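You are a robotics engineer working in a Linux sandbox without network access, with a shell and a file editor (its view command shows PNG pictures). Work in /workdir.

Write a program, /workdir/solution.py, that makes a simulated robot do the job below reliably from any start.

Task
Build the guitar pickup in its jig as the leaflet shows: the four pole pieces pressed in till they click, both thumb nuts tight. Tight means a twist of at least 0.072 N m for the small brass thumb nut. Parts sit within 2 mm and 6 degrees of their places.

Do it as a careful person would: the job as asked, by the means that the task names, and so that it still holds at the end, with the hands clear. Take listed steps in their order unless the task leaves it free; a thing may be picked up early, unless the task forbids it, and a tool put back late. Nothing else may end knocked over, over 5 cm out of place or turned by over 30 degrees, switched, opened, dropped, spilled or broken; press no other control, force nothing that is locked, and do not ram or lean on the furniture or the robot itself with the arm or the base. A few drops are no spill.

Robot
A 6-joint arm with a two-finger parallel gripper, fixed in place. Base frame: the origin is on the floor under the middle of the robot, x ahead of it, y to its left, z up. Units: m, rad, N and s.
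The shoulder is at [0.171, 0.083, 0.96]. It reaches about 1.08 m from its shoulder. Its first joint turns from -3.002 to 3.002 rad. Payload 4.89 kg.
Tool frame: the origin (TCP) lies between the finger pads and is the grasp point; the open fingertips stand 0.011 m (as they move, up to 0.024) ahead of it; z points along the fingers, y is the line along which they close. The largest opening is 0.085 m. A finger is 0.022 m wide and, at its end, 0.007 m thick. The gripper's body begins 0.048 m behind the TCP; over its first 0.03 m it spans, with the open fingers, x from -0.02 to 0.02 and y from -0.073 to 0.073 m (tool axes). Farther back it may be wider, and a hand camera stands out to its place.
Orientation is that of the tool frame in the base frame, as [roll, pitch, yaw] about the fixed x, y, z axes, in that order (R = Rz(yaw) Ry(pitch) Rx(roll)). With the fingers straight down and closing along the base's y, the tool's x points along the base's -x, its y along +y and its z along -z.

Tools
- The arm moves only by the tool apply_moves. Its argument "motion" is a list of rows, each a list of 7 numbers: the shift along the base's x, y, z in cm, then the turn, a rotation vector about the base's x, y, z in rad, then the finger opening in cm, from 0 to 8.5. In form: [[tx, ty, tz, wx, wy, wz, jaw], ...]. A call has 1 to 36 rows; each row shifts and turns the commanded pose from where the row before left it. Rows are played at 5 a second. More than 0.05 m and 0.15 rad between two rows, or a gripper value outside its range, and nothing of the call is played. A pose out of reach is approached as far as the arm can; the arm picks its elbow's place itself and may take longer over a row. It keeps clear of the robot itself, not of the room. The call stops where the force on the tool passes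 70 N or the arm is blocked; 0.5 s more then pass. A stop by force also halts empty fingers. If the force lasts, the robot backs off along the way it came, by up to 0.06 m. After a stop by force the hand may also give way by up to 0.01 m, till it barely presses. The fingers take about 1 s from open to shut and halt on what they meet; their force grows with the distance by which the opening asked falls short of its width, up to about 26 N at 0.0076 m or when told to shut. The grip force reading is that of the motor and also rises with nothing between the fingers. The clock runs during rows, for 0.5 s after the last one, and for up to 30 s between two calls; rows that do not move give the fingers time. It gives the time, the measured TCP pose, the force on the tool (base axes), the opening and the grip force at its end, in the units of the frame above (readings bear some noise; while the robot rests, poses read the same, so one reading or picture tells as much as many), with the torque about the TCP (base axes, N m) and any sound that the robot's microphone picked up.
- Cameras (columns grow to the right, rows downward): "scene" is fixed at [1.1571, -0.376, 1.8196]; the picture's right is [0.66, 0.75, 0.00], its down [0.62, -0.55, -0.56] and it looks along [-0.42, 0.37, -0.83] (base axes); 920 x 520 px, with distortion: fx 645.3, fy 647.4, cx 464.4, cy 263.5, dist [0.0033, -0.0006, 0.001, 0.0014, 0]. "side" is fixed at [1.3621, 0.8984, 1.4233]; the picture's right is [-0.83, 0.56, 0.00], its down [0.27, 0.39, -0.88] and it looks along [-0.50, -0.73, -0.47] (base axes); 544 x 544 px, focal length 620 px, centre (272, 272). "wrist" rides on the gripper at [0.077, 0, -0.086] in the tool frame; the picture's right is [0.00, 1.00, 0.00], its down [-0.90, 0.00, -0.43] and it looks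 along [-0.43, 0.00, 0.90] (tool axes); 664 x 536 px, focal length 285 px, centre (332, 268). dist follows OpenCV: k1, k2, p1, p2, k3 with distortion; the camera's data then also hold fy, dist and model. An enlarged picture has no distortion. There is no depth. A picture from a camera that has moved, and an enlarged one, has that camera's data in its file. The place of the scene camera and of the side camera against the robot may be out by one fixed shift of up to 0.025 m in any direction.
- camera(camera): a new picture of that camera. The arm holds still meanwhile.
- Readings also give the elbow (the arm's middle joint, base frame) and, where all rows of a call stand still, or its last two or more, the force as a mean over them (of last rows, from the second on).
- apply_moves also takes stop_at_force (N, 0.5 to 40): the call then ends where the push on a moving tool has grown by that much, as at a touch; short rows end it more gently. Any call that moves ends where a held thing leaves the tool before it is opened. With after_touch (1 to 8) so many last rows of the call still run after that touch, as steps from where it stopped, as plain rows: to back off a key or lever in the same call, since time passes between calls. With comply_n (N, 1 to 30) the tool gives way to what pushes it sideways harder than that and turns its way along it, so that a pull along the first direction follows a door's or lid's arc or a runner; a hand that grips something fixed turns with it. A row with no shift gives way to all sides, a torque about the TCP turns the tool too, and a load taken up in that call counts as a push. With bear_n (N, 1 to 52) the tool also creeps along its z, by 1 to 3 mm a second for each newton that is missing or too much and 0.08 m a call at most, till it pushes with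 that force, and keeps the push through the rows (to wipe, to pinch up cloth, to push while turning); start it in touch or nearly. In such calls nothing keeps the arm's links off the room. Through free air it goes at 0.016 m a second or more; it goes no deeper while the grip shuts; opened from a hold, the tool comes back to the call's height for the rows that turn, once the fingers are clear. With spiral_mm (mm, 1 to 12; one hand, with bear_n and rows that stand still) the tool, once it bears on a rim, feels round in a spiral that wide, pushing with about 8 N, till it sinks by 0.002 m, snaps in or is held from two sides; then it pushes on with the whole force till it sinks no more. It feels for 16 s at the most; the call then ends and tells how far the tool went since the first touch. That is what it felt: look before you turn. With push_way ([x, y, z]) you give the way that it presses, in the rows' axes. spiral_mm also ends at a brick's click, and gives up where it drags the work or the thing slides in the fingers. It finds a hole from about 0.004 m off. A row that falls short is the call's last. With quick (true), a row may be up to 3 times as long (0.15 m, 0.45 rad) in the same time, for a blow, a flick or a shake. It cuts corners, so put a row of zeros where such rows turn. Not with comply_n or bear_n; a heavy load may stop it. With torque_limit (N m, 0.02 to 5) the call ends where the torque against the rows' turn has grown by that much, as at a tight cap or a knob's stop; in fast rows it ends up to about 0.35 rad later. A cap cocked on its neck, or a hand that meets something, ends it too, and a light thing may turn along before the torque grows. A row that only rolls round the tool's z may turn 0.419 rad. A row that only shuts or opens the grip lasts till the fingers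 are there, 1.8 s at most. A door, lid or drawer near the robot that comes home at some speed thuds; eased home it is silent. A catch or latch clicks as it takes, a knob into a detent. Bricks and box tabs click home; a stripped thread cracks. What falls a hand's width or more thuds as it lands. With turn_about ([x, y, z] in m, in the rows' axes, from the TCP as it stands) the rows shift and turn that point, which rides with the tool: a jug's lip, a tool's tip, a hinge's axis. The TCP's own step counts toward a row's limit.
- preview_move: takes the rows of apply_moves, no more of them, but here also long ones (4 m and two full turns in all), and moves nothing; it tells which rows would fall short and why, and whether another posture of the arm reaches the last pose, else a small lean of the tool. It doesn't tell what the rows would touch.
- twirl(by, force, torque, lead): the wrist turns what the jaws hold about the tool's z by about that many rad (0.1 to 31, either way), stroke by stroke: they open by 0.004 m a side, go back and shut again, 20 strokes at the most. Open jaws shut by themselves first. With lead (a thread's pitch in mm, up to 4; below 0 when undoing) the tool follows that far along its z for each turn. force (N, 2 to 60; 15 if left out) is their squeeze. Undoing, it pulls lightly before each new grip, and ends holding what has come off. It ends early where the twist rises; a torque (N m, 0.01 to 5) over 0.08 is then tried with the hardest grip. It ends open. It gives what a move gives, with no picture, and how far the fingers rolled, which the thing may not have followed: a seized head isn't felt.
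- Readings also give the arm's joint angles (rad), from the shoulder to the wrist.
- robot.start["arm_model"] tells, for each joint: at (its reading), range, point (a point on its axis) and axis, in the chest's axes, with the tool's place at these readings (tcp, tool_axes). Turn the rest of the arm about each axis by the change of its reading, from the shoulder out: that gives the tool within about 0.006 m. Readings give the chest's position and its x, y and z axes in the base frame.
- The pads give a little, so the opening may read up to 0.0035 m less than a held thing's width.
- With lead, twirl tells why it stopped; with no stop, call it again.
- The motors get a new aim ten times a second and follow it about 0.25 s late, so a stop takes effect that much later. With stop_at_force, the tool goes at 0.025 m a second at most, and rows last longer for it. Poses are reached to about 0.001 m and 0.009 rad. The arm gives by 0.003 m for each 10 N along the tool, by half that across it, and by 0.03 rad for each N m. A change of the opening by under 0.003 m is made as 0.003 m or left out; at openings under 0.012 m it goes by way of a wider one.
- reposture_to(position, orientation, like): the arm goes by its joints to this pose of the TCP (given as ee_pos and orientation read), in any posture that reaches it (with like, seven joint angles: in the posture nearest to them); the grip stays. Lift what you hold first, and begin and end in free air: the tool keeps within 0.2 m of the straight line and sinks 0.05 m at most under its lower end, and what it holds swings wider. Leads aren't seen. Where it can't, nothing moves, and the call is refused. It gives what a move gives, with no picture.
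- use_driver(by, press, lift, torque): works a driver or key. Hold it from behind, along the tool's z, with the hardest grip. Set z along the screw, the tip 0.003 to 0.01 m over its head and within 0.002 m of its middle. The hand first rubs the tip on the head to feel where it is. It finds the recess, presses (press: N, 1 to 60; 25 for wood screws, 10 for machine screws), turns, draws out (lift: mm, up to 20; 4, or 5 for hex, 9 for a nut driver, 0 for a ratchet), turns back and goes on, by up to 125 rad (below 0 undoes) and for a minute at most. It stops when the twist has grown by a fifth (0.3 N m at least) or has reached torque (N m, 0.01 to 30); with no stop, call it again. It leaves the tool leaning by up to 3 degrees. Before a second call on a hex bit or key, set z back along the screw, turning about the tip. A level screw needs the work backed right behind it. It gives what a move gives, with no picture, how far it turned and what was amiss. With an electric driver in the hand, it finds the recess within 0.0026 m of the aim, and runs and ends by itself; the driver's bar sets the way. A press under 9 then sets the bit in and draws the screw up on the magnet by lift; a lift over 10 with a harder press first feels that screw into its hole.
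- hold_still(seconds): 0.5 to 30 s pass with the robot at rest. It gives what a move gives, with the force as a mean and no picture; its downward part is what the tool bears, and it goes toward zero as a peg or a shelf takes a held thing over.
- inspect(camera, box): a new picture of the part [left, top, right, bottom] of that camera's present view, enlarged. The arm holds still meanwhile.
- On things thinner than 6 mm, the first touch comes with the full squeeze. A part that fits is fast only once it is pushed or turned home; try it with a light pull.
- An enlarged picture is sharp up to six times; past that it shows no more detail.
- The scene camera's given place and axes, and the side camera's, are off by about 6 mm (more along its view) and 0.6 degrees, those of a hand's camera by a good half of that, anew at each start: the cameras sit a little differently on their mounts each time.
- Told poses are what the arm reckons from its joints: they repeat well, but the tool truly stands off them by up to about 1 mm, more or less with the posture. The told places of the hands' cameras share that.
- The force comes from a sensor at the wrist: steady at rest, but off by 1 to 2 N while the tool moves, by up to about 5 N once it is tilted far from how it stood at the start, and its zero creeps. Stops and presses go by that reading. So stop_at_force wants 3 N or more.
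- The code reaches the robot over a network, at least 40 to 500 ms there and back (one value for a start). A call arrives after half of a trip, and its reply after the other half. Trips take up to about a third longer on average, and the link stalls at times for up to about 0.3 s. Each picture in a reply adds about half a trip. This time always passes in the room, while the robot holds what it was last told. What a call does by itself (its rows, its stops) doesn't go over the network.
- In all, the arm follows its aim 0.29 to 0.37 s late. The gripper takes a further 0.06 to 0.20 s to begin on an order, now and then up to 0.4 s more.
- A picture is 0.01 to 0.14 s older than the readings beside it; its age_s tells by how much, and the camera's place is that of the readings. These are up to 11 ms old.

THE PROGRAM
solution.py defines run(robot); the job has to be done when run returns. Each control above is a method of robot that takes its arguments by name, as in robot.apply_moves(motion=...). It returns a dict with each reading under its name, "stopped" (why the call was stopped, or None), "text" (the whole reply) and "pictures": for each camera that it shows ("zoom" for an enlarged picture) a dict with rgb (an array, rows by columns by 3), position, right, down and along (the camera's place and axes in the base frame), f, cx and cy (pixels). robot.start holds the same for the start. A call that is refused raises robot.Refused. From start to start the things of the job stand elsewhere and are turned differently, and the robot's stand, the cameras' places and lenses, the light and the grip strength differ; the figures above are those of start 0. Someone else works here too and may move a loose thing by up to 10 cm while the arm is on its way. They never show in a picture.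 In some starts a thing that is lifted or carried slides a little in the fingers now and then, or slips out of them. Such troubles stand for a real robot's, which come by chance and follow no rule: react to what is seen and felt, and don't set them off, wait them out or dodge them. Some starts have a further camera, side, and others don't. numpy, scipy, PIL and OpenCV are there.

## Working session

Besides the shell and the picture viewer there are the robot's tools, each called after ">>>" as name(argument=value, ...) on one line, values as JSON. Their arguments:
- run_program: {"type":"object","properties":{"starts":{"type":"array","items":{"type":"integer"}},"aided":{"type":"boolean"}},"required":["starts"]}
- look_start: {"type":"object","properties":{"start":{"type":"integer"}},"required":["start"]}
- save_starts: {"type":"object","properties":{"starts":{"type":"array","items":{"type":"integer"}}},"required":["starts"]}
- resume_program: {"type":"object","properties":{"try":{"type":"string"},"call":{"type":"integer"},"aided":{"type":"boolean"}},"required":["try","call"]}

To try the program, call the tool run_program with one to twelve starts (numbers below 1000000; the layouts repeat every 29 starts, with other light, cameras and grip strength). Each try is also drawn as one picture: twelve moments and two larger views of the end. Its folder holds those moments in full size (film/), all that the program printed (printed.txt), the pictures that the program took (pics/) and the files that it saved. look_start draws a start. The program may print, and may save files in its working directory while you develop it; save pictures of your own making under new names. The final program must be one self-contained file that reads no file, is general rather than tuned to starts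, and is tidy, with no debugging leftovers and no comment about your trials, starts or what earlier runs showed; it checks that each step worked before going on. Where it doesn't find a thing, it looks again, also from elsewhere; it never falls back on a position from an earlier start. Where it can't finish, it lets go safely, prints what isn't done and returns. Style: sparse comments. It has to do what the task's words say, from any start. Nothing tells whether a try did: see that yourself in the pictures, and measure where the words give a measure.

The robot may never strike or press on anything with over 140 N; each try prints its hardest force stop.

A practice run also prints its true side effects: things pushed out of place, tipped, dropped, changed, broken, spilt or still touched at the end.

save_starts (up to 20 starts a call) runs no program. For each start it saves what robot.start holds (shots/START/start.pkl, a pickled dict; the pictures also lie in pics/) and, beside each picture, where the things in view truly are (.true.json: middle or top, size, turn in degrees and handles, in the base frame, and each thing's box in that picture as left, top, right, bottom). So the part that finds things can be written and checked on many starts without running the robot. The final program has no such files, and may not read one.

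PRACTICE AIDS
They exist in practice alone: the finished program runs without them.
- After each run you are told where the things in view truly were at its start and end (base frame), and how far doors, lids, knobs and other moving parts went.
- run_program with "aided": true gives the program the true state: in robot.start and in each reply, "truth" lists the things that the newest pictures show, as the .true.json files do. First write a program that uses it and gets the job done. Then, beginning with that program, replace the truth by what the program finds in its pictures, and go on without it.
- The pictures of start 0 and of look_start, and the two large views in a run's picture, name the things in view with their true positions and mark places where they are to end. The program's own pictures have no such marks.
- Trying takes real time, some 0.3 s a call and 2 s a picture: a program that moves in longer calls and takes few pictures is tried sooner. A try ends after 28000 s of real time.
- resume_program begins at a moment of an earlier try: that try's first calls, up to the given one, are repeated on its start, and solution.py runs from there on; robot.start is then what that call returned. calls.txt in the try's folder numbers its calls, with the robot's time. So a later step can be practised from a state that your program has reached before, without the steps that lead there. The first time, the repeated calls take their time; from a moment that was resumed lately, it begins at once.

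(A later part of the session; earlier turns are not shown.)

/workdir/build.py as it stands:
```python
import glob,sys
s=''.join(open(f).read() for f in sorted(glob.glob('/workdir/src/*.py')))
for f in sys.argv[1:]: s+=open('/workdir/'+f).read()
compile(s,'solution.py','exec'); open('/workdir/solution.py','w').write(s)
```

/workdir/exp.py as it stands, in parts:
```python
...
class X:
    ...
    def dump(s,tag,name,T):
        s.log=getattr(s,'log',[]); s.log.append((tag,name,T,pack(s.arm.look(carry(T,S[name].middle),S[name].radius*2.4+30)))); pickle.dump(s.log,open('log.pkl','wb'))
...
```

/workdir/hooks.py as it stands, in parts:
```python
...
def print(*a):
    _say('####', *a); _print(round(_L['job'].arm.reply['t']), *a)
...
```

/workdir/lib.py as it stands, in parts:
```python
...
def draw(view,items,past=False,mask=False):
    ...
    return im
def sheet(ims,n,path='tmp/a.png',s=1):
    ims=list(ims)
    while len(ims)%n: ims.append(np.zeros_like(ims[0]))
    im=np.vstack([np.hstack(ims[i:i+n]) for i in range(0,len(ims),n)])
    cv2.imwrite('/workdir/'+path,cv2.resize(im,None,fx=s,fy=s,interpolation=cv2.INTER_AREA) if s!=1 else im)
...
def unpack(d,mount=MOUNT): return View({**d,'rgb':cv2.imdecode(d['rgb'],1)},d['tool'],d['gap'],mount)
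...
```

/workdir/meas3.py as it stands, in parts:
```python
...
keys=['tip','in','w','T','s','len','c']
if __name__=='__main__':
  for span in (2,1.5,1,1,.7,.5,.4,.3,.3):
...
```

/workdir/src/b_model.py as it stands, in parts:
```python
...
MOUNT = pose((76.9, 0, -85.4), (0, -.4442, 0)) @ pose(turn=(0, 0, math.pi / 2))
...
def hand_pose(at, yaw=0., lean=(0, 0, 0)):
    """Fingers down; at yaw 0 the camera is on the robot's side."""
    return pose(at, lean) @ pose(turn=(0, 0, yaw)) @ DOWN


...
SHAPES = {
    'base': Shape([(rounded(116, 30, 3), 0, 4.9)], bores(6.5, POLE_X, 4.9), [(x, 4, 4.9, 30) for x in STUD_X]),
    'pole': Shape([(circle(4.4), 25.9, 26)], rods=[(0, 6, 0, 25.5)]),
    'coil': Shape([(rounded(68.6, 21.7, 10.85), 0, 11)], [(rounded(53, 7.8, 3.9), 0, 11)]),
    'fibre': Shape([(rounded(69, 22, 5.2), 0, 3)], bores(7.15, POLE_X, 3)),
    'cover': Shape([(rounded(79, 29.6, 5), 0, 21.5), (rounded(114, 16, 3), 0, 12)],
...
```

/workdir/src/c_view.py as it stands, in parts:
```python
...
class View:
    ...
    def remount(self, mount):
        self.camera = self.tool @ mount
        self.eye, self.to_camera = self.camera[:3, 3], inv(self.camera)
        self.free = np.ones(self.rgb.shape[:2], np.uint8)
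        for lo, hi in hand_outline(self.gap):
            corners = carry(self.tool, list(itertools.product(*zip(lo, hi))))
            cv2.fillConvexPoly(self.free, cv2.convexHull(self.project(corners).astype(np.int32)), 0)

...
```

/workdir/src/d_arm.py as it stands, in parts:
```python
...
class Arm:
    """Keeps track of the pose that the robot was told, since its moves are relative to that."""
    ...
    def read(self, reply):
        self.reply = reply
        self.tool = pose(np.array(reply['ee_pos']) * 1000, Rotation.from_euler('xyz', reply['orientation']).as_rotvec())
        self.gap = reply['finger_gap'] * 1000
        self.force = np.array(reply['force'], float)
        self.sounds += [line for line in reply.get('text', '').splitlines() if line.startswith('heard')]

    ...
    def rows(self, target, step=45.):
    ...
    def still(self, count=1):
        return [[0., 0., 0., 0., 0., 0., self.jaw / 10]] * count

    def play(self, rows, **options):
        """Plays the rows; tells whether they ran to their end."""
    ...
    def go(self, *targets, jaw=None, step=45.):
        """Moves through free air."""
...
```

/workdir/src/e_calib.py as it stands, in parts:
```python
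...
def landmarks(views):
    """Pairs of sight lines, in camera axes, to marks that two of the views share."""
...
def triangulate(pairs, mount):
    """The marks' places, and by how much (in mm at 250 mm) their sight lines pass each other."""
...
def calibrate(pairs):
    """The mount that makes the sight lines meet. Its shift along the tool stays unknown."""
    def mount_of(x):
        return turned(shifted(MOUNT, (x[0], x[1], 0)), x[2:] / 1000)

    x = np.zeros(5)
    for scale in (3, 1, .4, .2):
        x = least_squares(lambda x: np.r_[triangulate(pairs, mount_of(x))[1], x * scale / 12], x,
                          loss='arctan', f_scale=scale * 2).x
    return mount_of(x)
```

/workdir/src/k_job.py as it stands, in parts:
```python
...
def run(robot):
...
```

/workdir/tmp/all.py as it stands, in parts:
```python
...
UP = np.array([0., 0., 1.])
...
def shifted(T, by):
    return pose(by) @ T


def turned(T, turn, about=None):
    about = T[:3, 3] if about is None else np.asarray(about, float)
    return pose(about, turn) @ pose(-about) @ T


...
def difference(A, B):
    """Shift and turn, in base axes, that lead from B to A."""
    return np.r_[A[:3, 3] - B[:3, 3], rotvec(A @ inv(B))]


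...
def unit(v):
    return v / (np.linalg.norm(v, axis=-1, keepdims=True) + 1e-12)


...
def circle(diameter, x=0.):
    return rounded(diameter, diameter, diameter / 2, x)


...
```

```bash
cd /workdir && cut -c1-190 runs/015_start87/trace.txt | head -110
```

```text
   0.0 v0   > survey
  15.1 v6      identify jig (894.2 0.6 863.4 y1.57 t0.00) [0.81 0.69 0.75]
  42.8 v13     identify rack (749.7 65.1 863.2 y1.57 t0.00) [0.8  0.72 0.77 0.93]
  42.8 v13     identify rack (749.6 89.1 863.2 y1.57 t0.00) [0.68 0.51 0.55]
  42.8 v13     identify rack (749.6 41.8 863.2 y1.57 t0.00) [0.67 0.53 0.64 0.6 ]
  42.8 v13     identify rack (749.7 16.9 863.2 y1.57 t0.00) [0.45 0.57 0.56]
  42.8 v13     identify base (814.0 177.3 863.2 y1.56 t0.00) [0.75 0.81 0.8 ]
  42.8 v13     identify base (814.4 207.3 863.2 y1.56 t0.00) [0.42 0.43 0.55]
  42.8 v13     identify fibre (850.7 -103.1 869.4 y1.00 t0.18) [0.75 0.73 0.72]
  42.8 v13     identify fibre (843.1 -115.5 871.4 y1.01 t0.17) [0.55 0.55]
  42.8 v13     identify ring (720.6 -117.5 872.2 y1.57 t0.16) [0.82 0.8 ]
  42.8 v13     identify cover (905.8 199.0 863.2 y0.80 t0.00) [0.81 0.8  0.77]
  42.8 v13     identify coil (723.2 175.6 863.2 y3.03 t0.00) [0.84 0.83 0.74]
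  42.8 v13     identify coil (731.2 174.8 873.3 y3.03 t0.05) [0.57 0.3  0.55]
  42.8 v13     identify coil (711.6 177.0 863.2 y3.03 t0.00) [0.52 0.52 0.53]
  42.8 v13     identify nut (835.1 -213.0 863.2 y-0.27 t0.00) [0.73 0.8 ]
  42.8 v13     identify nut (800.9 -247.7 863.2 y0.02 t0.00) [0.78]
  42.8 v13     identify rest (814.4 -100.1 863.2 y1.57 t0.00) [0.59 0.6  0.72]
  42.8 v13     identify rest (734.5 229.9 863.2 y1.57 t0.00) [0.7  0.72]
  42.8 v13     identify rest (735.2 -100.1 863.2 y1.57 t0.00) [0.67 0.54 0.14]
  60.8 v13     !! [] stopped in row 9: the force on the tool changed by as much as was asked; the commanded pose now lies on the row's line, as far along as the tool got gap 0.0 [ 876.7 -174
  60.8 v13    feel (True, 'short 8.89', 'side', array([-0.09, -0.23]), 'F', array([0.4, 0.1, 0.6]), ())
  60.8 v13   touch_bench (np.float64(860.11), array([-1.52, -0.33,  3.11, -5.09, -2.91, -1.14]), 527)
  60.8 v13  > install base 0
  67.3 v15     fit install jig (894.2 -0.2 860.1 y1.57 t0.00) d [-0.12 -0.62  0.    0.   -0.    0.02] s [0.06 0.11]
  67.3 v15   > take base(814.0 177.3 860.1 y1.56 t0.00) (894.2 -0.2 868.2 y1.57 t0.00)
  71.6 v17      identify base (814.0 177.1 860.1 y1.55 t0.00) [0.77 0.76]
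  71.6 v17    > pick base(814.0 177.1 860.1 y1.55 t0.00) Grip(c0.5 [813.97 177.12 883.81] yaw1.55 lean0.00 shut30.0 wide37.0 bite4.7 bench1 direct1)
  75.8 v18       fit pick base (814.3 177.1 860.1 y1.55 t0.00) d [ 0.36 -0.05 -0.01 -0.02  0.12 -0.02] s [0.81]
  75.8 v18     settle [0.27 0.16 0.21]
  79.7 v18     feel (np.True_, 'short 0.46', 'side', array([ 0.1 , -0.09]), 'F', array([0.2, 0.6, 0.4]), ())
  86.2 v19        fit check_held base (814.6 178.0 896.0 y1.55 t0.00) d [ 0.04 -0.08 -0.03  0.14  0.21  0.34] s [0.81]
  86.2 v19     check_held (array([ 0.13, -0.04, 23.99]), array([0., 0., 0.]), 30.0)
  86.2 v19   > lower_onto (894.2 -0.2 868.2 y1.57 t0.00)
  92.3 v20       fit check_held base (894.2 0.9 881.2 y1.57 t0.00) d [ 0.01 -0.02  0.03 -0.01 -0.1  -0.02] s [0.83]
  92.3 v20    check_held (array([ 0.15, -0.06, 23.96]), array([0., 0., 0.]), 30.0)
 102.5 v20    settle [0.73 0.54 0.27]
 104.2 v20     !! [] stopped in row 5: the force on the tool changed by as much as was asked; the commanded pose now lies on the row's line, as far along as the tool got gap 30.0 [894.8  -0.
 104.2 v20    feel (True, 'short 6.12', 'side', array([ 0.39, -0.22]), 'F', array([0.2, 0.3, 0.1]), (5,))
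 105.3 v21       fit check_held base (894.7 -0.5 877.7 y1.57 t0.00) d [-0.    0.    0.01  0.04  0.05 -0.06] s [0.83]
 105.3 v21    check_held (array([ 0.15, -0.05, 23.95]), array([0., 0., 0.]), 30.0)
 114.6 v21    settle [0.67 0.16 1.  ]
 116.5 v21     !! [] stopped in row 5: the force on the tool changed by as much as was asked; the commanded pose now lies on the row's line, as far along as the tool got gap 30.0 [894.1  -0.
 116.5 v21    feel (True, 'short 5.55', 'side', array([-0.07,  0.11]), 'F', array([ 0.2,  0.3, -0.1]), (5,))
 117.6 v22       fit check_held base (893.7 0.2 878.2 y1.57 t0.00) d [-0.   -0.    0.01 -0.02 -0.01 -0.04] s [0.83]
 117.6 v22    check_held (array([ 0.15, -0.05, 23.94]), array([0., 0., 0.]), 30.0)
 127.0 v22    settle [0.82 0.75 0.4 ]
 128.8 v22     !! [] stopped in row 5: the force on the tool changed by as much as was asked; the commanded pose now lies on the row's line, as far along as the tool got gap 30.0 [894.   -0.
 128.8 v22    feel (True, 'short 5.90', 'side', array([-0.22, -0.61]), 'F', array([0.2, 0.4, 0. ]), (5,))
 129.9 v23       fit check_held base (893.6 0.1 877.9 y1.56 t0.00) d [-0.02  0.02  0.    0.07  0.19 -0.03] s [0.82]
 129.9 v23    check_held (array([ 0.13, -0.03, 23.94]), array([0., 0., 0.]), 30.0)
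 139.2 v23    settle [0.93 0.25 0.75]
 141.0 v23     !! [] stopped in row 5: the force on the tool changed by as much as was asked; the commanded pose now lies on the row's line, as far along as the tool got gap 30.0 [894.6  -0.
 141.0 v23    feel (True, 'short 6.61', 'side', array([0.54, 0.02]), 'F', array([ 0.1, -0.1,  0.7]), (5,))
 142.1 v24       fit check_held base (894.7 -0.8 877.5 y1.57 t0.00) d [-0.    0.02  0.01  0.13 -0.02 -0.03] s [0.82]
 142.1 v24    check_held (array([ 0.12, -0.03, 23.93]), array([0., 0., 0.]), 30.0)
 151.5 v24    settle [0.37 0.39 0.46]
 153.3 v24     !! [] stopped in row 5: the force on the tool changed by as much as was asked; the commanded pose now lies on the row's line, as far along as the tool got gap 30.0 [893.3   0.
 153.3 v24    feel (True, 'short 6.40', 'side', array([ 0.03, -0.46]), 'F', array([0.1, 0.3, 0. ]), (5,))
 154.4 v25       fit check_held base (893.2 0.4 877.3 y1.57 t0.01) d [-0.    0.01 -0.02  0.03  0.05 -0.04] s [0.82]
 154.4 v25    check_held (array([ 0.1 , -0.03, 23.95]), array([0., 0., 0.]), 30.0)
 163.8 v25    settle [0.21 0.68 0.57]
 165.5 v25     !! [] stopped in row 5: the force on the tool changed by as much as was asked; the commanded pose now lies on the row's line, as far along as the tool got gap 30.0 [894.7   0.
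 165.5 v25    feel (True, 'short 6.93', 'side', array([0.01, 0.31]), 'F', array([0. , 0.1, 0.4]), (5,))
 166.6 v26       fit check_held base (894.7 0.6 877.5 y1.57 t0.00) d [ 0.02 -0.03  0.03  0.   -0.12 -0.02] s [0.81]
 166.6 v26    check_held (array([ 0.13, -0.05, 23.92]), array([0., 0., 0.]), 30.0)
 171.5 v26    settle [0.12 0.11 1.24]
 173.2 v26     !! [] stopped in row 4: the force on the tool changed by as much as was asked; the commanded pose now lies on the row's line, as far along as the tool got gap 30.0 [893.8   1.
 173.2 v26    feel (True, 'short 6.88', 'side', array([-0.08, -0.61]), 'F', array([-0.1,  0.6,  0. ]), (5,))
 174.3 v27       fit check_held base (894.0 1.2 877.5 y1.57 t0.00) d [-0.02  0.04 -0.01  0.12  0.12 -0.02] s [0.83]
 174.3 v27    check_held (array([ 0.09, -0.03, 23.93]), array([0., 0., 0.]), 30.0)
 183.6 v27    settle [0.82 0.19 1.19]
 185.4 v27     !! [] stopped in row 5: the force on the tool changed by as much as was asked; the commanded pose now lies on the row's line, as far along as the tool got gap 30.0 [893.5  -0.
 185.4 v27    feel (True, 'short 6.95', 'side', array([0.26, 0.49]), 'F', array([0.1, 0.3, 0.1]), (5,))
 186.5 v28       fit check_held base (893.7 -0.7 877.5 y1.57 t0.00) d [-0.    0.01 -0.    0.03  0.02 -0.02] s [0.83]
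 186.5 v28    check_held (array([ 0.08, -0.03, 23.93]), array([ 0., -0.,  0.]), 30.0)
 195.9 v28    settle [0.09 0.24 0.37]
 197.7 v28     !! [] stopped in row 5: the force on the tool changed by as much as was asked; the commanded pose now lies on the row's line, as far along as the tool got gap 30.0 [892.9  -0.
 197.7 v28    feel (True, 'short 6.08', 'side', array([-0.52, -0.52]), 'F', array([0.1, 0. , 0.3]), (5,))
 198.8 v29       fit check_held base (892.9 -0.2 877.4 y1.57 t0.01) d [ 0.   -0.01  0.02  0.08  0.03 -0.01] s [0.82]
 198.8 v29    check_held (array([ 0.09, -0.03, 23.92]), array([ 0., -0.,  0.]), 30.0)
 208.2 v29    settle [0.85 0.05 0.31]
 209.9 v29     !! [] stopped in row 5: the force on the tool changed by as much as was asked; the commanded pose now lies on the row's line, as far along as the tool got gap 30.0 [896.    0.
 209.9 v29    feel (True, 'short 6.02', 'side', array([0.71, 0.11]), 'F', array([-0.2,  0.4, -0.1]), (5,))
 211.0 v29  #### Trying again: the base plate did not go in
 211.0 v29  > recover
 212.7 v29   > set_down
 221.2 v29     !! [] stopped in row 8: the force on the tool changed by as much as was asked; the commanded pose now lies on the row's line, as far along as the tool got gap 30.0 [ 726.1 -25
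 221.2 v29    feel (True, 'short 1.97', 'side', array([-0.68,  0.09]), 'F', array([ 0. ,  0.2, -0.1]), ())
 221.2 v29    > let_go
 226.4 v29  > install base 0
 233.0 v31     fit install jig (894.0 -0.3 860.1 y1.57 t0.00) d [-0.14 -0.11  0.    0.   -0.    0.05] s [0.06 0.1 ]
 233.0 v31   > take base(726.1 -257.0 860.1 y0.79 t0.00) (894.0 -0.3 868.2 y1.57 t0.00)
 237.7 v33      identify base (726.1 -256.7 860.1 y0.79 t0.00) [0.77 0.77]
 237.7 v33    > pick base(726.1 -256.7 860.1 y0.79 t0.00) Grip(c0.3 [ 726.09 -256.73  883.81] yaw0.79 lean0.00 shut30.0 wide37.0 bite4.7 bench1 direct1)
 241.8 v34       fit pick base (726.1 -256.6 860.1 y0.79 t0.00) d [ 0.02  0.15 -0.04 -0.09  0.15  0.  ] s [0.81]
 241.8 v34     settle [0.52 0.16 0.19]
 244.6 v34     feel (np.False_, 'short 0.62', 'side', array([-0.41,  0.08]), 'F', array([0.2, 0.2, 0.1]), ())
 249.2 v35        fit check_held base (726.3 -256.6 896.1 y0.79 t0.00) d [-0.07 -0.16  0.12  0.26 -0.11 -0.05] s [0.8]
 249.2 v35     check_held (array([-0.14, -0.06, 23.21]), array([ 0., -0., -0.]), 30.0)
 249.2 v35   > lower_onto (894.0 -0.3 868.2 y1.57 t0.00)
 255.2 v36       fit check_held base (894.0 -0.6 880.6 y1.57 t0.01) d [-0.01 -0.02  0.02  0.08 -0.02 -0.04] s [0.82]
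 255.2 v36    check_held (array([-0.12, -0.05, 23.19]), array([ 0., -0., -0.]), 30.0)
 264.5 v36    settle [0.11 0.63 0.2 ]
 266.3 v36     !! [] stopped in row 5: the force on the tool changed by as much as was asked; the commanded pose now lies on the row's line, as far along as the tool got gap 30.0 [894.2  -1.
 266.3 v36    feel (True, 'short 5.69', 'side', array([ 0.82, -0.2 ]), 'F', array([0.4, 0.1, 0.3]), (5,))
 267.4 v37       fit check_held base (893.9 -0.9 878.0 y1.57 t0.00) d [ 0.01 -0.06  0.07  0.04 -0.13  0.01] s [0.82]
 267.4 v37    check_held (array([-0.06, -0.05, 23.11]), array([-0., -0., -0.]), 30.0)
 276.8 v37    settle [0.41 0.31 0.84]
 278.6 v37     !! [] stopped in row 5: the force on the tool changed by as much as was asked; the commanded pose now lies on the row's line, as far along as the tool got gap 30.0 [893.5  -0.
```

```bash
cd /workdir && cat > show.py <<'E'
import sys; from lib import *
def load(run):
    return pickle.load(open(glob.glob(f'/workdir/runs/*{run}*/log.pkl')[-1] if not run[0]=='0' else glob.glob(f'/workdir/runs/{run}*/log.pkl')[0],'rb'))
def view(D,n):
    d=D['views'][n]; return unpack(d,d['mount'])
def picture(D,n,plain=False):
    v=view(D,n); ev=[e for e in D['events'] if n in e[2] and e[4] is not None]
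    im=draw(v,[] if plain else [(SHAPES[e[1]],e[4]) for e in ev[-6:]][::-1])
    cv2.putText(im,f'{n} '+' '.join(f'{e[0]}:{e[1]}' for e in ev[-2:]),(8,24),0,.8,(255,255,255),2); return im
if __name__=='__main__':
    D=load(sys.argv[1]); ns=sys.argv[2:]
    ims=[picture(D,int(n.rstrip('p')),n.endswith('p')) for n in ns]; k=len(ims)
    sheet(ims,min(k,4) if k not in (5,6) else 3,'tmp/a.png',1 if k<3 else .7 if k<7 else .6)
E
python show.py 015 1p 2p 3p 7p 8p 10p 13 20
```

```text
(no output)
```

View /workdir/tmp/a.png

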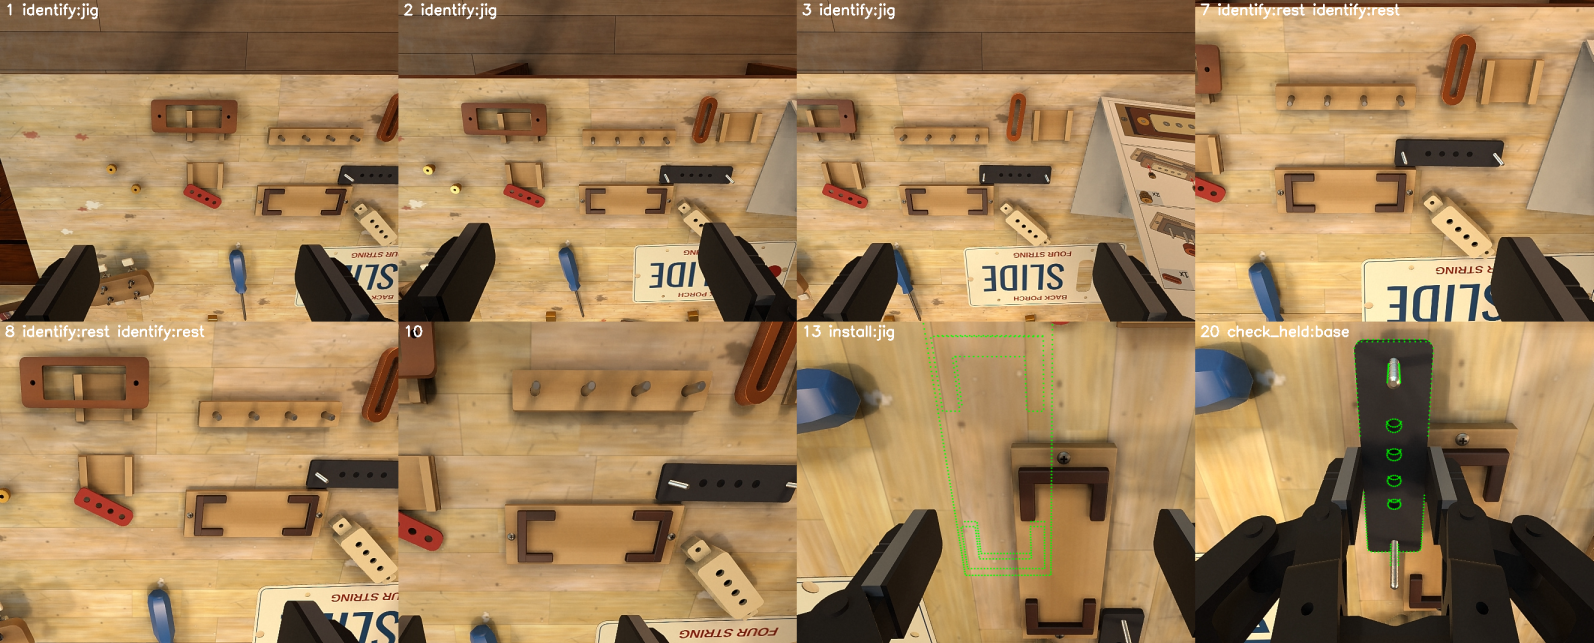

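```bash
cd /workdir && python - <<'E'
from show import *
D=load('015')
for n in (0,6,13): print(n,difference(D['views'][n]['mount'],MOUNT)*(1,1,1,1e3,1e3,1e3))
E
grep -n "set_down\|Trying\|!!.*heard\|!!.*left\|search_again" runs/015_start87/trace.txt | cut -c1-220 | head -20; grep -A12 -B14 "did not get through" runs/015_start87/trace.txt | cut -c1-250
```

```text
0 [0. 0. 0. 0. 0. 0.]
6 [-35.76 -64.96   0.    -5.68  -3.61  -1.11]
13 [-1.52 -0.33  3.11 -5.09 -2.91 -1.14]
85: 211.0 v29  #### Trying again: the base plate did not go in
87: 212.7 v29   > set_down
152: 360.0 v45  #### Trying again: the base plate did not go in
154: 361.7 v45   > set_down
169: 404.0 v51    !! [] stopped in row 11: the held thing left the tool; the commanded pose is now the measured one gap 0.0 [886.2 -12.6 929.2]
170: 404.0 v51  #### Trying again: the arm did not get through
173: 405.7 v51   > search_again base
181: 419.8 v55   > search_again base
186: 433.0 v59   > search_again base
193: 446.3 v63   > search_again base
199: 460.4 v67   > search_again base
206: 472.6 v71   > search_again base
213: 486.7 v75   > search_again base
218: 497.9 v79   > search_again base
225: 510.0 v83   > search_again base
231: 524.0 v87   > search_again base
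238: 537.2 v91   > search_again base
245: 549.3 v95   > search_again base
250: 561.4 v99   > search_again base
257: 572.8 v103  > search_again base
 370.0 v45    feel (True, 'short 2.28', 'side', array([0.42, 0.09]), 'F', array([0.2, 0.5, 0.4]), ())
 370.0 v45    > let_go
 375.2 v45  > install base 0
 383.2 v47     fit install jig (894.1 -0.4 860.1 y1.57 t0.00) d [ 0.07 -0.11 -0.    0.    0.   -0.15] s [0.06 0.11]
 383.2 v47   > take base(727.2 -256.9 860.1 y0.79 t0.00) (894.1 -0.4 868.2 y1.57 t0.00)
 388.1 v49      identify base (727.2 -257.0 860.2 y0.79 t0.00) [0.78 0.76]
 388.1 v49    > pick base(727.2 -257.0 860.2 y0.79 t0.00) Grip(c0.3 [ 727.21 -257.    883.81] yaw0.79 lean0.00 shut30.0 wide37.0 bite4.7 bench1 direct1)
 392.2 v50       fit pick base (727.2 -257.0 860.1 y0.79 t0.00) d [-0.01 -0.04 -0.02 -0.09  0.15  0.06] s [0.81]
 392.2 v50     settle [0.22 0.14 0.34]
 395.0 v50     feel (np.False_, 'short 0.45', 'side', array([-0.18,  0.08]), 'F', array([0.3, 0.3, 1.1]), ())
 399.5 v51        fit check_held base (727.2 -256.7 895.4 y0.79 t0.00) d [ 0.13  0.04 -0.03  0.17 -0.07  0.11] s [0.8]
 399.5 v51     check_held (array([-0.02, -0.06, 23.21]), array([ 0., -0.,  0.]), 30.0)
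 399.5 v51   > lower_onto (894.1 -0.4 868.2 y1.57 t0.00)
 404.0 v51    !! [] stopped in row 11: the held thing left the tool; the commanded pose is now the measured one gap 0.0 [886.2 -12.6 929.2]
 404.0 v51  #### Trying again: the arm did not get through
 404.0 v51  > recover
 405.7 v51  > install base 0
 405.7 v51   > search_again base
 419.8 v55      identify ring (720.7 -117.5 869.0 y1.57 t0.18) [0.79 0.79]
 419.8 v55      identify cover (905.7 198.9 860.1 y0.80 t0.00) [0.8  0.77 0.77]
 419.8 v55      identify coil (723.2 175.4 860.1 y3.02 t0.00) [0.63 0.78 0.82]
 419.8 v55      identify nut (800.6 -247.6 860.1 y0.02 t0.00) [0.77]
 419.8 v55      identify nut (835.1 -212.8 860.1 y-0.33 t0.00) [0.81 0.8 ]
 419.8 v55      identify fibre (854.6 -105.2 860.1 y1.70 t0.00) [0.76 0.84 0.77]
 419.8 v55      identify fibre (856.5 -120.3 860.1 y1.70 t0.00) [0.57 0.61]
 419.8 v55   > search_again base
 433.0 v59      identify cover (905.8 199.1 860.1 y0.80 t0.00) [0.79 0.79]
```

```bash
cd /workdir && python show.py 015 50 52p 53p 54p; sed -n 185,260p runs/015_start87/calls.txt | tr '\n' ';' | cut -c1-300; ls runs/015_start87/film
```

```text
185 247.7 s apply_moves;186 249.2 s apply_moves;187 249.5 s inspect;188 250.8 s apply_moves;189 253.9 s apply_moves;190 255.2 s apply_moves;191 255.5 s inspect;192 256.8 s apply_moves;193 257.9 s apply_moves;194 259.0 s apply_moves;195 260.1 s apply_moves;196 261.2 s apply_moves;197 262.3 s apply_mo
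00_0s.png
01_37s.png
02_68s.png
03_104s.png
04_130s.png
05_181s.png
06_225s.png
07_310s.png
08_386s.png
09_533s.png
10_623s.png
11_720s.png
```

View /workdir/tmp/a.png

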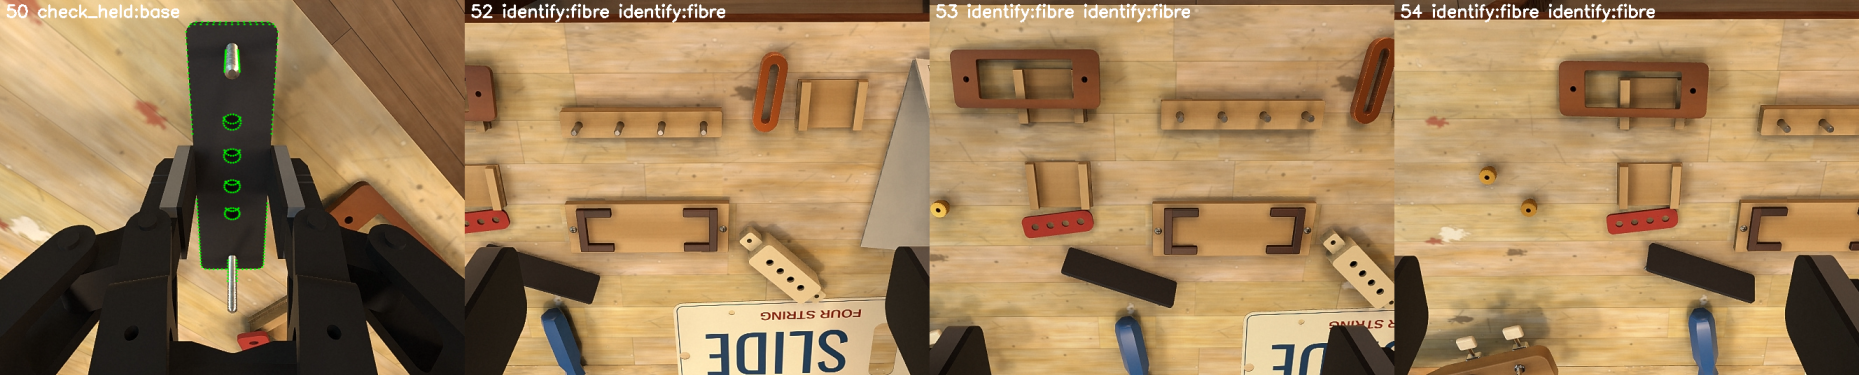

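```bash
cd /workdir
python - <<'E'
import os; os.chdir('/workdir')
s=open('src/e_calib.py').read()
a=s.index("    x = np.zeros(5)")
s=s[:a]+'''    def misfit(x, scale):
        misses = triangulate(pairs, mount_of(x))[1]
        return np.r_[misses / np.hypot(misses, 2 * scale), x / (4, 4, 12, 12, 12)]

    x = np.zeros(5)
    for scale in (3, 1, .4, .2):
        x = least_squares(misfit, x, args=(scale,)).x
    return mount_of(x)
'''
open('src/e_calib.py','w').write(s)
E
cat > x_small.py <<'E'

import pickle
def run(robot):
    arm = Arm(robot); log = []
    T0 = hand_pose((850, 40, 990), math.pi / 2)
    arm.go(hand_pose((*arm.tool[:2, 3], 1195)), hand_pose((740, 0, 1150)), shifted(T0, 30 * UP)); arm.go(T0, step=10)
    def mv(tag, d, still=0, step=45, **k):
        T = turned(shifted(arm.aim, d[:3]), d[3:]); arm.play(arm.rows(T, step) + arm.still(still), **k)
        log.append((tag, difference(arm.aim, T0), difference(arm.tool, T0), arm.reply['joint angles']))
    Z = np.zeros(6); E = np.eye(6)
    for _ in range(5): mv('still', Z)
    for ax, st in ((0, .25), (1, .25), (5, .003)):
        for sg in [1] * 8 + [-1] * 12 + [1] * 4: mv('ax%d' % ax, E[ax] * st * sg)
    for sg in [-1] * 10 + [1] * 10: mv('z', E[2] * sg)
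    for k in range(4):
        mv('side', E[k % 2] * (3, 3, -3, -3)[k]); mv('down', -2 * E[2], step=2, stop_at_force=4); mv('down', -6 * E[2], step=2, stop_at_force=4); mv('down', -6 * E[2], step=2, stop_at_force=4); mv('up', 14 * E[2], step=6)
    pickle.dump(log, open('log.pkl', 'wb'))
E
python build.py x_small.py; export OMP_NUM_THREADS=1; python - <<'E'
import sys; sys.path.insert(0,'/workdir')
from show import *
D=load('015'); V=[view(D,n) for n in range(13)]
for W in (V[:6],V):
    for v in W: v.remount(MOUNT)
    m=calibrate(landmarks(W)); print(difference(m,MOUNT)*(1,1,1,1e3,1e3,1e3))
E
```

```text
[ 0.5  -0.8   0.   -5.86 -3.61 -1.04]
[-1.47 -0.39  0.   -5.2  -3.12 -1.2 ]
```

>>> run_program(starts=[87], aided=true)

```text
start 87: the program ran to its end; ended at 142 s after 119 calls; force stops 0; side effects: none; picture: runs/016_start87/film.png
truly, at the start (base frame, m): studded base plate middle [0.814, 0.177, 0.875], turned 89.0 degrees; copper coil middle [0.723, 0.175, 0.865], turned -7.0 degrees; red fibre plate middle [0.851, -0.103, 0.868], turned 58.0 degrees; cream pickup cover middle [0.906, 0.199, 0.871], turned 46.0 degrees; wooden mounting ring middle [0.721, -0.118, 0.871], turned -90.0 degrees; steel pole piece middle [0.75, 0.119, 0.877], turned -90.0 degrees; steel pole piece middle [0.75, 0.083, 0.877], turned -90.0 degrees; steel pole piece middle [0.75, 0.047, 0.877], turned -90.0 degrees; steel pole piece middle [0.75, 0.011, 0.877], turned -90.0 degrees; small brass thumb nut middle [0.835, -0.213, 0.867], turned -14.0 degrees; small brass thumb nut middle [0.801, -0.248, 0.867], turned 121.0 degrees
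truly, at the end (base frame, m): studded base plate middle [0.814, 0.177, 0.875], turned 89.0 degrees; copper coil middle [0.723, 0.175, 0.865], turned -7.0 degrees; red fibre plate middle [0.851, -0.103, 0.868], turned 58.0 degrees; cream pickup cover middle [0.906, 0.199, 0.871], turned 46.0 degrees; wooden mounting ring middle [0.721, -0.118, 0.871], turned -90.0 degrees; steel pole piece middle [0.75, 0.119, 0.877], turned -90.0 degrees; steel pole piece middle [0.75, 0.083, 0.877], turned -90.0 degrees; steel pole piece middle [0.75, 0.047, 0.877], turned -90.0 degrees; steel pole piece middle [0.75, 0.011, 0.877], turned -90.0 degrees; small brass thumb nut middle [0.835, -0.213, 0.867], turned -14.0 degrees; small brass thumb nut middle [0.801, -0.248, 0.867], turned 121.0 degrees; cross-head screwdriver middle [1.05, -0.027, 0.872], turned 10.0 degrees; tin face plate middle [1.03, 0.24, 0.86], turned -88.0 degrees; outer bass string post middle [0.991, -0.226, 0.923], turned to 0.0 degrees (shut 0.0, open 360.0); outer bass tuning key middle [0.964, -0.234, 0.896], turned to 0.0 degrees (shut 0.0, open 360.0); outer treble string post middle [1.016, -0.219, 0.923], turned to -0.0 degrees (shut 0.0, open 360.0)
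truly, parts that move: outer bass string post turns from 0 (shut) to 360 (open) degrees: 0 at the start, 0 to 0 on the way, 0 at the end; outer bass tuning key turns from 0 (shut) to 360 (open) degrees: 0 at the start, 0 to 0 on the way, 0 at the end; outer treble string post turns from 0 (shut) to 360 (open) degrees: -0 at the start, -0 to -0 on the way, -0 at the end
```

```bash
cd /workdir && python - <<'E'
import pickle,numpy as np
np.set_printoptions(precision=2,suppress=True,linewidth=170)
L=pickle.load(open('runs/016_start87/log.pkl','rb'))
k=np.array([1,1,1,1e3,1e3,1e3])
for t,a,m,j in L: print('%-5s'%t,' '.join('%5.2f'%v for v in (a*k)[[0,1,2]]),'%3.0f'%(a[5]*1e3),'| err',' '.join('%5.2f'%v for v in (m-a)[:3]),' '.join('%3.0f'%v for v in (m-a)[3:]*1e3))
E
```

```text
still -0.20 -0.20  0.00   1 | err -0.30 -0.20  0.20  -5  -1   1
still -0.20 -0.20  0.00   1 | err -0.30 -0.20  0.10  -5  -1   1
still -0.20 -0.20  0.00   1 | err -0.30 -0.20  0.10  -5  -1   1
still -0.20 -0.20  0.00   1 | err -0.30 -0.20  0.10  -5  -1   1
still -0.20 -0.20  0.00   1 | err -0.30 -0.20  0.10  -5  -1   1
ax0    0.05 -0.20  0.00   1 | err -0.55 -0.20  0.10  -5  -1   1
ax0    0.30 -0.20  0.00   1 | err -0.80 -0.20  0.10  -5  -1   1
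ax0    0.55 -0.20  0.00   1 | err -1.05 -0.20  0.10  -5  -1   1
ax0    0.80 -0.20  0.00   1 | err  0.10  0.20 -0.10  -5  -1   1
ax0    1.05 -0.20  0.00   1 | err -0.15  0.10  0.00  -5  -1   1
ax0    1.30 -0.20  0.00   1 | err -0.40  0.10  0.00  -5  -1   1
ax0    1.55 -0.20  0.00   1 | err -0.65  0.10  0.00  -5  -1   1
ax0    1.80 -0.20  0.00   1 | err -0.90  0.10  0.00  -5  -1   1
ax0    1.55 -0.20  0.00   1 | err -0.65  0.10  0.00  -5  -1   1
ax0    1.30 -0.20  0.00   1 | err -0.40  0.10  0.00  -5  -1   1
ax0    1.05 -0.20  0.00   1 | err -0.15  0.20  0.00  -5  -1   1
ax0    0.80 -0.20  0.00   1 | err  0.10  0.20  0.00  -5  -1   1
ax0    0.55 -0.20  0.00   1 | err  0.35  0.20  0.00  -5  -1   1
ax0    0.30 -0.20  0.00   1 | err -0.80 -0.10  0.10  -5  -1   1
ax0    0.05 -0.20  0.00   1 | err -0.55 -0.10  0.00  -5  -1   1
ax0   -0.20 -0.20  0.00   1 | err -0.30 -0.10  0.10  -5  -1   1
ax0   -0.45 -0.20  0.00   1 | err -0.05 -0.10  0.10  -5  -1   1
ax0   -0.70 -0.20  0.00   1 | err  0.20 -0.10  0.10  -5  -1   1
ax0   -0.95 -0.20  0.00   1 | err  0.45 -0.10  0.10  -5  -1   1
ax0   -1.20 -0.20  0.00   1 | err  0.70 -0.10  0.10  -5  -1   1
ax0   -0.95 -0.20  0.00   1 | err  0.45 -0.10  0.10  -5  -1   1
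ax0   -0.70 -0.20  0.00   1 | err  0.20 -0.10  0.10  -5  -1   1
ax0   -0.45 -0.20  0.00   1 | err -0.05 -0.10  0.10  -5  -1   1
ax0   -0.20 -0.20  0.00   1 | err -0.30 -0.10  0.10  -5  -1   1
ax1   -0.20  0.05  0.00   1 | err -0.30 -0.35  0.10  -5  -1   1
ax1   -0.20  0.30  0.00   1 | err -0.30 -0.60  0.10  -5  -1   1
ax1   -0.20  0.55  0.00   1 | err -0.30 -0.85  0.10  -5  -1   1
ax1   -0.20  0.80  0.00   1 | err  0.40  0.00  0.10  -5  -1   1
ax1   -0.20  1.05  0.00   1 | err  0.40 -0.35  0.10  -5  -1   1
ax1   -0.20  1.30  0.00   1 | err  0.40 -0.60  0.10  -5  -1   1
ax1   -0.20  1.55  0.00   1 | err -0.40 -0.25  0.30  -5  -1   1
ax1   -0.20  1.80  0.00   1 | err -0.40 -0.60  0.20  -5  -1   1
ax1   -0.20  1.55  0.00   1 | err -0.40 -0.35  0.20  -5  -1   1
ax1   -0.20  1.30  0.00   1 | err -0.40 -0.10  0.20  -5  -1   1
ax1   -0.20  1.05  0.00   1 | err -0.40  0.15  0.20  -5  -1   1
ax1   -0.20  0.80  0.00   1 | err  0.50 -0.10  0.00  -5  -1   1
ax1   -0.20  0.55  0.00   1 | err  0.50  0.15  0.00  -5  -1   1
ax1   -0.20  0.30  0.00   1 | err  0.50  0.40  0.00  -5  -1   1
ax1   -0.20  0.05  0.00   1 | err -0.10 -0.15  0.30  -5  -1   1
ax1   -0.20 -0.20  0.00   1 | err -0.10  0.10  0.20  -5  -1   1
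ax1   -0.20 -0.45  0.00   1 | err -0.10  0.35  0.20  -5  -1   1
ax1   -0.20 -0.70  0.00   1 | err -0.10  0.60  0.20  -5  -1   1
ax1   -0.20 -0.95  0.00   1 | err -0.10  0.85  0.20  -5  -1   1
ax1   -0.20 -1.20  0.00   1 | err -0.10  1.10  0.20  -5  -1   1
ax1   -0.20 -0.95  0.00   1 | err -0.10  0.85  0.20  -5  -1   1
ax1   -0.20 -0.70  0.00   1 | err -0.10  0.60  0.20  -5  -1   1
ax1   -0.20 -0.45  0.00   1 | err -0.10  0.35  0.20  -5  -1   1
ax1   -0.20 -0.20  0.00   1 | err -0.10  0.10  0.20  -5  -1   1
ax5   -0.20 -0.20  0.00   4 | err -0.10  0.10  0.20  -5  -1  -2
ax5   -0.20 -0.20  0.00   7 | err -0.10  0.10  0.20  -5  -1  -5
ax5   -0.20 -0.20  0.00  10 | err -0.10  0.10  0.20  -5  -1   1
ax5   -0.20 -0.20  0.00  13 | err -0.10  0.10  0.20  -5  -1  -2
ax5   -0.20 -0.20  0.00  16 | err -0.10  0.10  0.20  -5  -1  -5
ax5   -0.20 -0.20  0.00  19 | err -0.10  0.10  0.20  -5  -1   1
ax5   -0.20 -0.20  0.00  22 | err -0.10  0.10  0.30  -5  -1  -2
ax5   -0.20 -0.20  0.00  25 | err -0.10  0.10  0.30  -5  -1  -5
ax5   -0.20 -0.20  0.00  22 | err -0.10  0.10  0.20  -5  -1  -2
ax5   -0.20 -0.20  0.00  19 | err -0.10  0.10  0.20  -5  -1   1
ax5   -0.20 -0.20  0.00  16 | err -0.10  0.10  0.30  -5  -1   4
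ax5   -0.20 -0.20  0.00  13 | err -0.10  0.20  0.30  -5  -1  -4
ax5   -0.20 -0.20  0.00  10 | err -0.10  0.20  0.20  -5  -1   1
ax5   -0.20 -0.20  0.00   7 | err -0.10  0.20  0.20  -5  -1   4
ax5   -0.20 -0.20  0.00   4 | err -0.10  0.20  0.30  -5  -1  -2
ax5   -0.20 -0.20  0.00   1 | err -0.10  0.20  0.20  -5  -1   1
ax5   -0.20 -0.20  0.00  -2 | err -0.10  0.20  0.30  -5  -1   4
ax5   -0.20 -0.20  0.00  -5 | err -0.10  0.20  0.20  -4  -1  -2
ax5   -0.20 -0.20  0.00  -8 | err -0.10  0.20  0.20  -4  -1   1
ax5   -0.20 -0.20  0.00 -11 | err -0.10  0.20  0.20  -4  -1   4
ax5   -0.20 -0.20  0.00  -8 | err -0.10  0.20  0.20  -4  -1   1
ax5   -0.20 -0.20  0.00  -5 | err -0.10  0.20  0.20  -4  -1  -2
ax5   -0.20 -0.20  0.00  -2 | err -0.10  0.20  0.20  -4  -1  -5
ax5   -0.20 -0.20  0.00   1 | err -0.10  0.20  0.20  -5  -1   1
z     -0.20 -0.20 -1.00   1 | err -0.20  0.10  0.00  -5  -1   1
z     -0.20 -0.20 -2.00   1 | err -0.20  0.10  0.00  -5  -1   1
z     -0.20 -0.20 -3.00   1 | err -0.30  0.00  0.10  -5  -1   1
z     -0.20 -0.20 -4.00   1 | err -0.20  0.10  0.00  -5  -1   1
z     -0.20 -0.20 -5.00   1 | err -0.20  0.00 -0.20  -5  -1   1
z     -0.20 -0.20 -6.00   1 | err -0.30  0.30  0.00  -5  -1   1
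z     -0.20 -0.20 -7.00   1 | err -0.20  0.00  0.00  -5  -1   1
z     -0.20 -0.20 -8.00   1 | err -0.20  0.00  1.00  -5  -1   1
z     -0.20 -0.20 -9.00   1 | err  0.00  0.10  0.10  -5  -1   1
z     -0.20 -0.20 -10.00   1 | err -0.30  0.20  0.20  -5  -1   1
z     -0.20 -0.20 -9.00   1 | err -0.20  0.20  0.10  -5  -1   1
z     -0.20 -0.20 -8.00   1 | err -0.50  0.00  0.10  -5  -1   1
z     -0.20 -0.20 -7.00   1 | err -0.20  0.10  0.20  -5  -1   1
z     -0.20 -0.20 -6.00   1 | err -0.20 -0.10  0.20  -5  -1   1
z     -0.20 -0.20 -5.00   1 | err -0.20  0.10  0.30  -5  -1   1
z     -0.20 -0.20 -4.00   1 | err -0.30  0.10  0.20  -5  -1   1
z     -0.20 -0.20 -3.00   1 | err -0.30  0.10  0.20  -5  -1   1
z     -0.20 -0.20 -2.00   1 | err -0.30  0.00  0.20  -5  -1   1
z     -0.20 -0.20 -1.00   1 | err -0.20  0.00  0.30  -5  -1   1
z     -0.20 -0.20  0.00   1 | err -0.20  0.30  0.40  -5  -1   1
side   2.80 -0.20  0.00   1 | err -0.20  0.80  0.20  -5  -1   1
down   2.80 -0.20 -2.00   1 | err -0.10  0.60  0.30  -5  -1   1
down   2.80 -0.20 -8.00   1 | err -0.10  0.50 -0.10  -5  -1   1
down   2.80 -0.20 -14.00   1 | err -0.30  0.90  0.70  -5  -1   1
up     2.80 -0.20  0.00   1 | err -0.20  0.70  0.00  -5  -1   1
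side   2.80  2.80  0.00   1 | err -0.20  0.40  0.80  -5  -1   1
down   2.80  2.80 -2.00   1 | err -0.10  0.40  0.60  -5  -1   1
down   2.80  2.80 -8.00   1 | err -0.20  0.30  0.30  -5  -1   1
down   2.80  2.80 -14.00   1 | err -0.30  0.20  0.10  -5  -1   1
up     2.80  2.80  0.00   1 | err -0.20  0.40  0.20  -5  -1   1
side  -0.20  2.80  0.00   1 | err  0.00  0.00  0.60  -5  -1   1
down  -0.20  2.80 -2.00   1 | err  0.00 -0.20  0.10  -5  -1   1
down  -0.20  2.80 -8.00   1 | err  0.10 -0.20  0.90  -5  -1   1
down  -0.20  2.80 -14.00   1 | err -0.10 -0.10  0.60  -5  -1   1
up    -0.20  2.80  0.00   1 | err  0.10 -0.20  0.50  -5  -1   1
side  -0.20 -0.20  0.00   1 | err  0.40 -0.10  0.40  -5  -1   1
down  -0.20 -0.20 -2.00   1 | err  0.20  0.20  0.40  -5  -1   1
down  -0.20 -0.20 -8.00   1 | err  0.00  0.10  0.30  -5  -1   1
down  -0.20 -0.20 -14.00   1 | err  0.20  0.00  1.00  -5  -1   1
up    -0.20 -0.20  0.00   1 | err  0.00  0.00  0.80  -5  -1   1
```

```bash
cd /workdir && cat > x_small.py <<'E'

import pickle
def run(robot):
    arm = Arm(robot); log = []; rng = np.random.default_rng(1)
    T0 = hand_pose((850, 40, 1010), math.pi / 2)
    arm.go(hand_pose((*arm.tool[:2, 3], 1195)), hand_pose((740, 0, 1150)), shifted(T0, 30 * UP)); arm.go(T0, step=10)
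    T0 = arm.aim
    def to(tag, *ds):
        rows = []
        for d in ds: rows += arm.rows(turned(shifted(T0, d[:3]), d[3:]), 49)
        arm.play(rows)
        log.append((tag, difference(arm.aim, T0), difference(arm.tool, T0), arm.reply['joint angles']))
    Z = np.zeros(6)
    for _ in range(90): to('small', np.r_[rng.uniform(-1.5, 1.5, 3), 0, 0, 0])
    for r in (3, 8, 30):
        for _ in range(16):
            d = np.r_[unit(rng.normal(size=3)) * r, unit(rng.normal(size=3)) * r / 300]
            to('back%d' % r, d, d, Z)
    for _ in range(50): to('rot', np.r_[0, 0, 0, rng.uniform(-.014, .014, 3)])
    pickle.dump(log, open('log.pkl', 'wb'))
E
python build.py x_small.py
```

```text
(no output)
```

>>> run_program(starts=[87], aided=true)

```text
start 87: the program ran to its end; ended at 237 s after 190 calls; force stops 0; side effects: none; picture: runs/017_start87/film.png
truly, at the start (base frame, m): studded base plate middle [0.814, 0.177, 0.875], turned 89.0 degrees; copper coil middle [0.723, 0.175, 0.865], turned -7.0 degrees; red fibre plate middle [0.851, -0.103, 0.868], turned 58.0 degrees; cream pickup cover middle [0.906, 0.199, 0.871], turned 46.0 degrees; wooden mounting ring middle [0.721, -0.118, 0.871], turned -90.0 degrees; steel pole piece middle [0.75, 0.119, 0.877], turned -90.0 degrees; steel pole piece middle [0.75, 0.083, 0.877], turned -90.0 degrees; steel pole piece middle [0.75, 0.047, 0.877], turned -90.0 degrees; steel pole piece middle [0.75, 0.011, 0.877], turned -90.0 degrees; small brass thumb nut middle [0.835, -0.213, 0.867], turned -14.0 degrees; small brass thumb nut middle [0.801, -0.248, 0.867], turned 121.0 degrees
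truly, at the end (base frame, m): studded base plate middle [0.814, 0.177, 0.875], turned 89.0 degrees; copper coil middle [0.723, 0.175, 0.865], turned -7.0 degrees; red fibre plate middle [0.851, -0.103, 0.868], turned 58.0 degrees; cream pickup cover middle [0.906, 0.199, 0.871], turned 46.0 degrees; wooden mounting ring middle [0.721, -0.118, 0.871], turned -90.0 degrees; steel pole piece middle [0.75, 0.119, 0.877], turned -90.0 degrees; steel pole piece middle [0.75, 0.083, 0.877], turned -90.0 degrees; steel pole piece middle [0.75, 0.047, 0.877], turned -90.0 degrees; steel pole piece middle [0.75, 0.011, 0.877], turned -90.0 degrees; small brass thumb nut middle [0.835, -0.213, 0.867], turned -14.0 degrees; small brass thumb nut middle [0.801, -0.248, 0.867], turned 121.0 degrees; cross-head screwdriver middle [1.05, -0.027, 0.872], turned 10.0 degrees; tin face plate middle [1.03, 0.24, 0.86], turned -88.0 degrees; outer bass string post middle [0.991, -0.226, 0.923], turned to 0.0 degrees (shut 0.0, open 360.0); outer bass tuning key middle [0.964, -0.234, 0.896], turned to 0.0 degrees (shut 0.0, open 360.0); outer treble string post middle [1.016, -0.219, 0.923], turned to -0.0 degrees (shut 0.0, open 360.0)
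truly, parts that move: outer bass string post turns from 0 (shut) to 360 (open) degrees: 0 at the start, 0 to 0 on the way, 0 at the end; outer treble string post turns from 0 (shut) to 360 (open) degrees: -0 at the start, -0 to -0 on the way, -0 at the end; outer bass tuning key turns from 0 (shut) to 360 (open) degrees: 0 at the start, 0 to 0 on the way, 0 at the end
```

```bash
cd /workdir && python - <<'E'
import pickle,numpy as np,cv2
np.set_printoptions(precision=2,suppress=True,linewidth=170)
L=pickle.load(open('runs/017_start87/log.pkl','rb'))
k=np.array([1,1,1,1e3,1e3,1e3])
def get(tag): return np.array([l[1]*k for l in L if l[0]==tag]),np.array([l[2]*k for l in L if l[0]==tag])
def plot(P,s,title):
    im=np.full((400,400,3),255,np.uint8)
    for g in range(-5,6): cv2.line(im,(200+int(g*80),0),(200+int(g*80),400),(230,230,230)); cv2.line(im,(0,200+int(g*80)),(400,200+int(g*80)),(230,230,230))
    for p in P: cv2.circle(im,(int(200+p[0]*s+np.random.randn()),int(200-p[1]*s+np.random.randn())),3,(200,0,0),1)
    cv2.putText(im,title,(5,20),0,.6,(0,0,0),1); cv2.rectangle(im,(0,0),(399,399),(0,0,0)); return im
a,m=get('small'); ar,mr=get('rot')
ims=[plot(m[:,[0,1]],80,'small xy'),plot(m[:,[0,2]],80,'small xz'),plot(np.diff(m,axis=0)[:,:2],80,'steps xy'),plot((m-a)[:,:2],80,'err xy')]
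ims+=[plot(get('back%d'%r)[1][:,:2],80,'back%d'%r) for r in (3,8,30)]+[plot(mr[:,[3,4]],8,'rot xy')]
cv2.imwrite('tmp/a.png',np.vstack([np.hstack(ims[:4]),np.hstack(ims[4:])]))
print('small err',(m-a).mean(0),(m-a).std(0)); print('rot err',(mr-ar).mean(0),(mr-ar).std(0))
for r in (3,8,30): print(r,get('back%d'%r)[1].mean(0),get('back%d'%r)[1].std(0))
E
```

```text
small err [-0.28 -0.34 -0.32 -4.2  -0.96 -0.12] [0.37 0.32 0.31 0.   0.   0.  ]
rot err [ 0.02 -0.6  -0.28 -2.58 -0.39 -1.02] [0.15 0.17 0.18 2.31 2.5  2.21]
3 [-0.06 -0.57 -0.27 -1.26 -0.67 -1.87] [0.26 0.27 0.18 1.09 1.25 3.75]
8 [ 0.01 -0.35 -0.14 -1.7  -0.79 -2.31] [0.21 0.28 0.2  1.54 1.7  1.02]
30 [-0.01 -0.41 -0.05 -2.2  -0.91 -1.93] [0.35 0.29 0.33 2.57 1.72 1.74]
```

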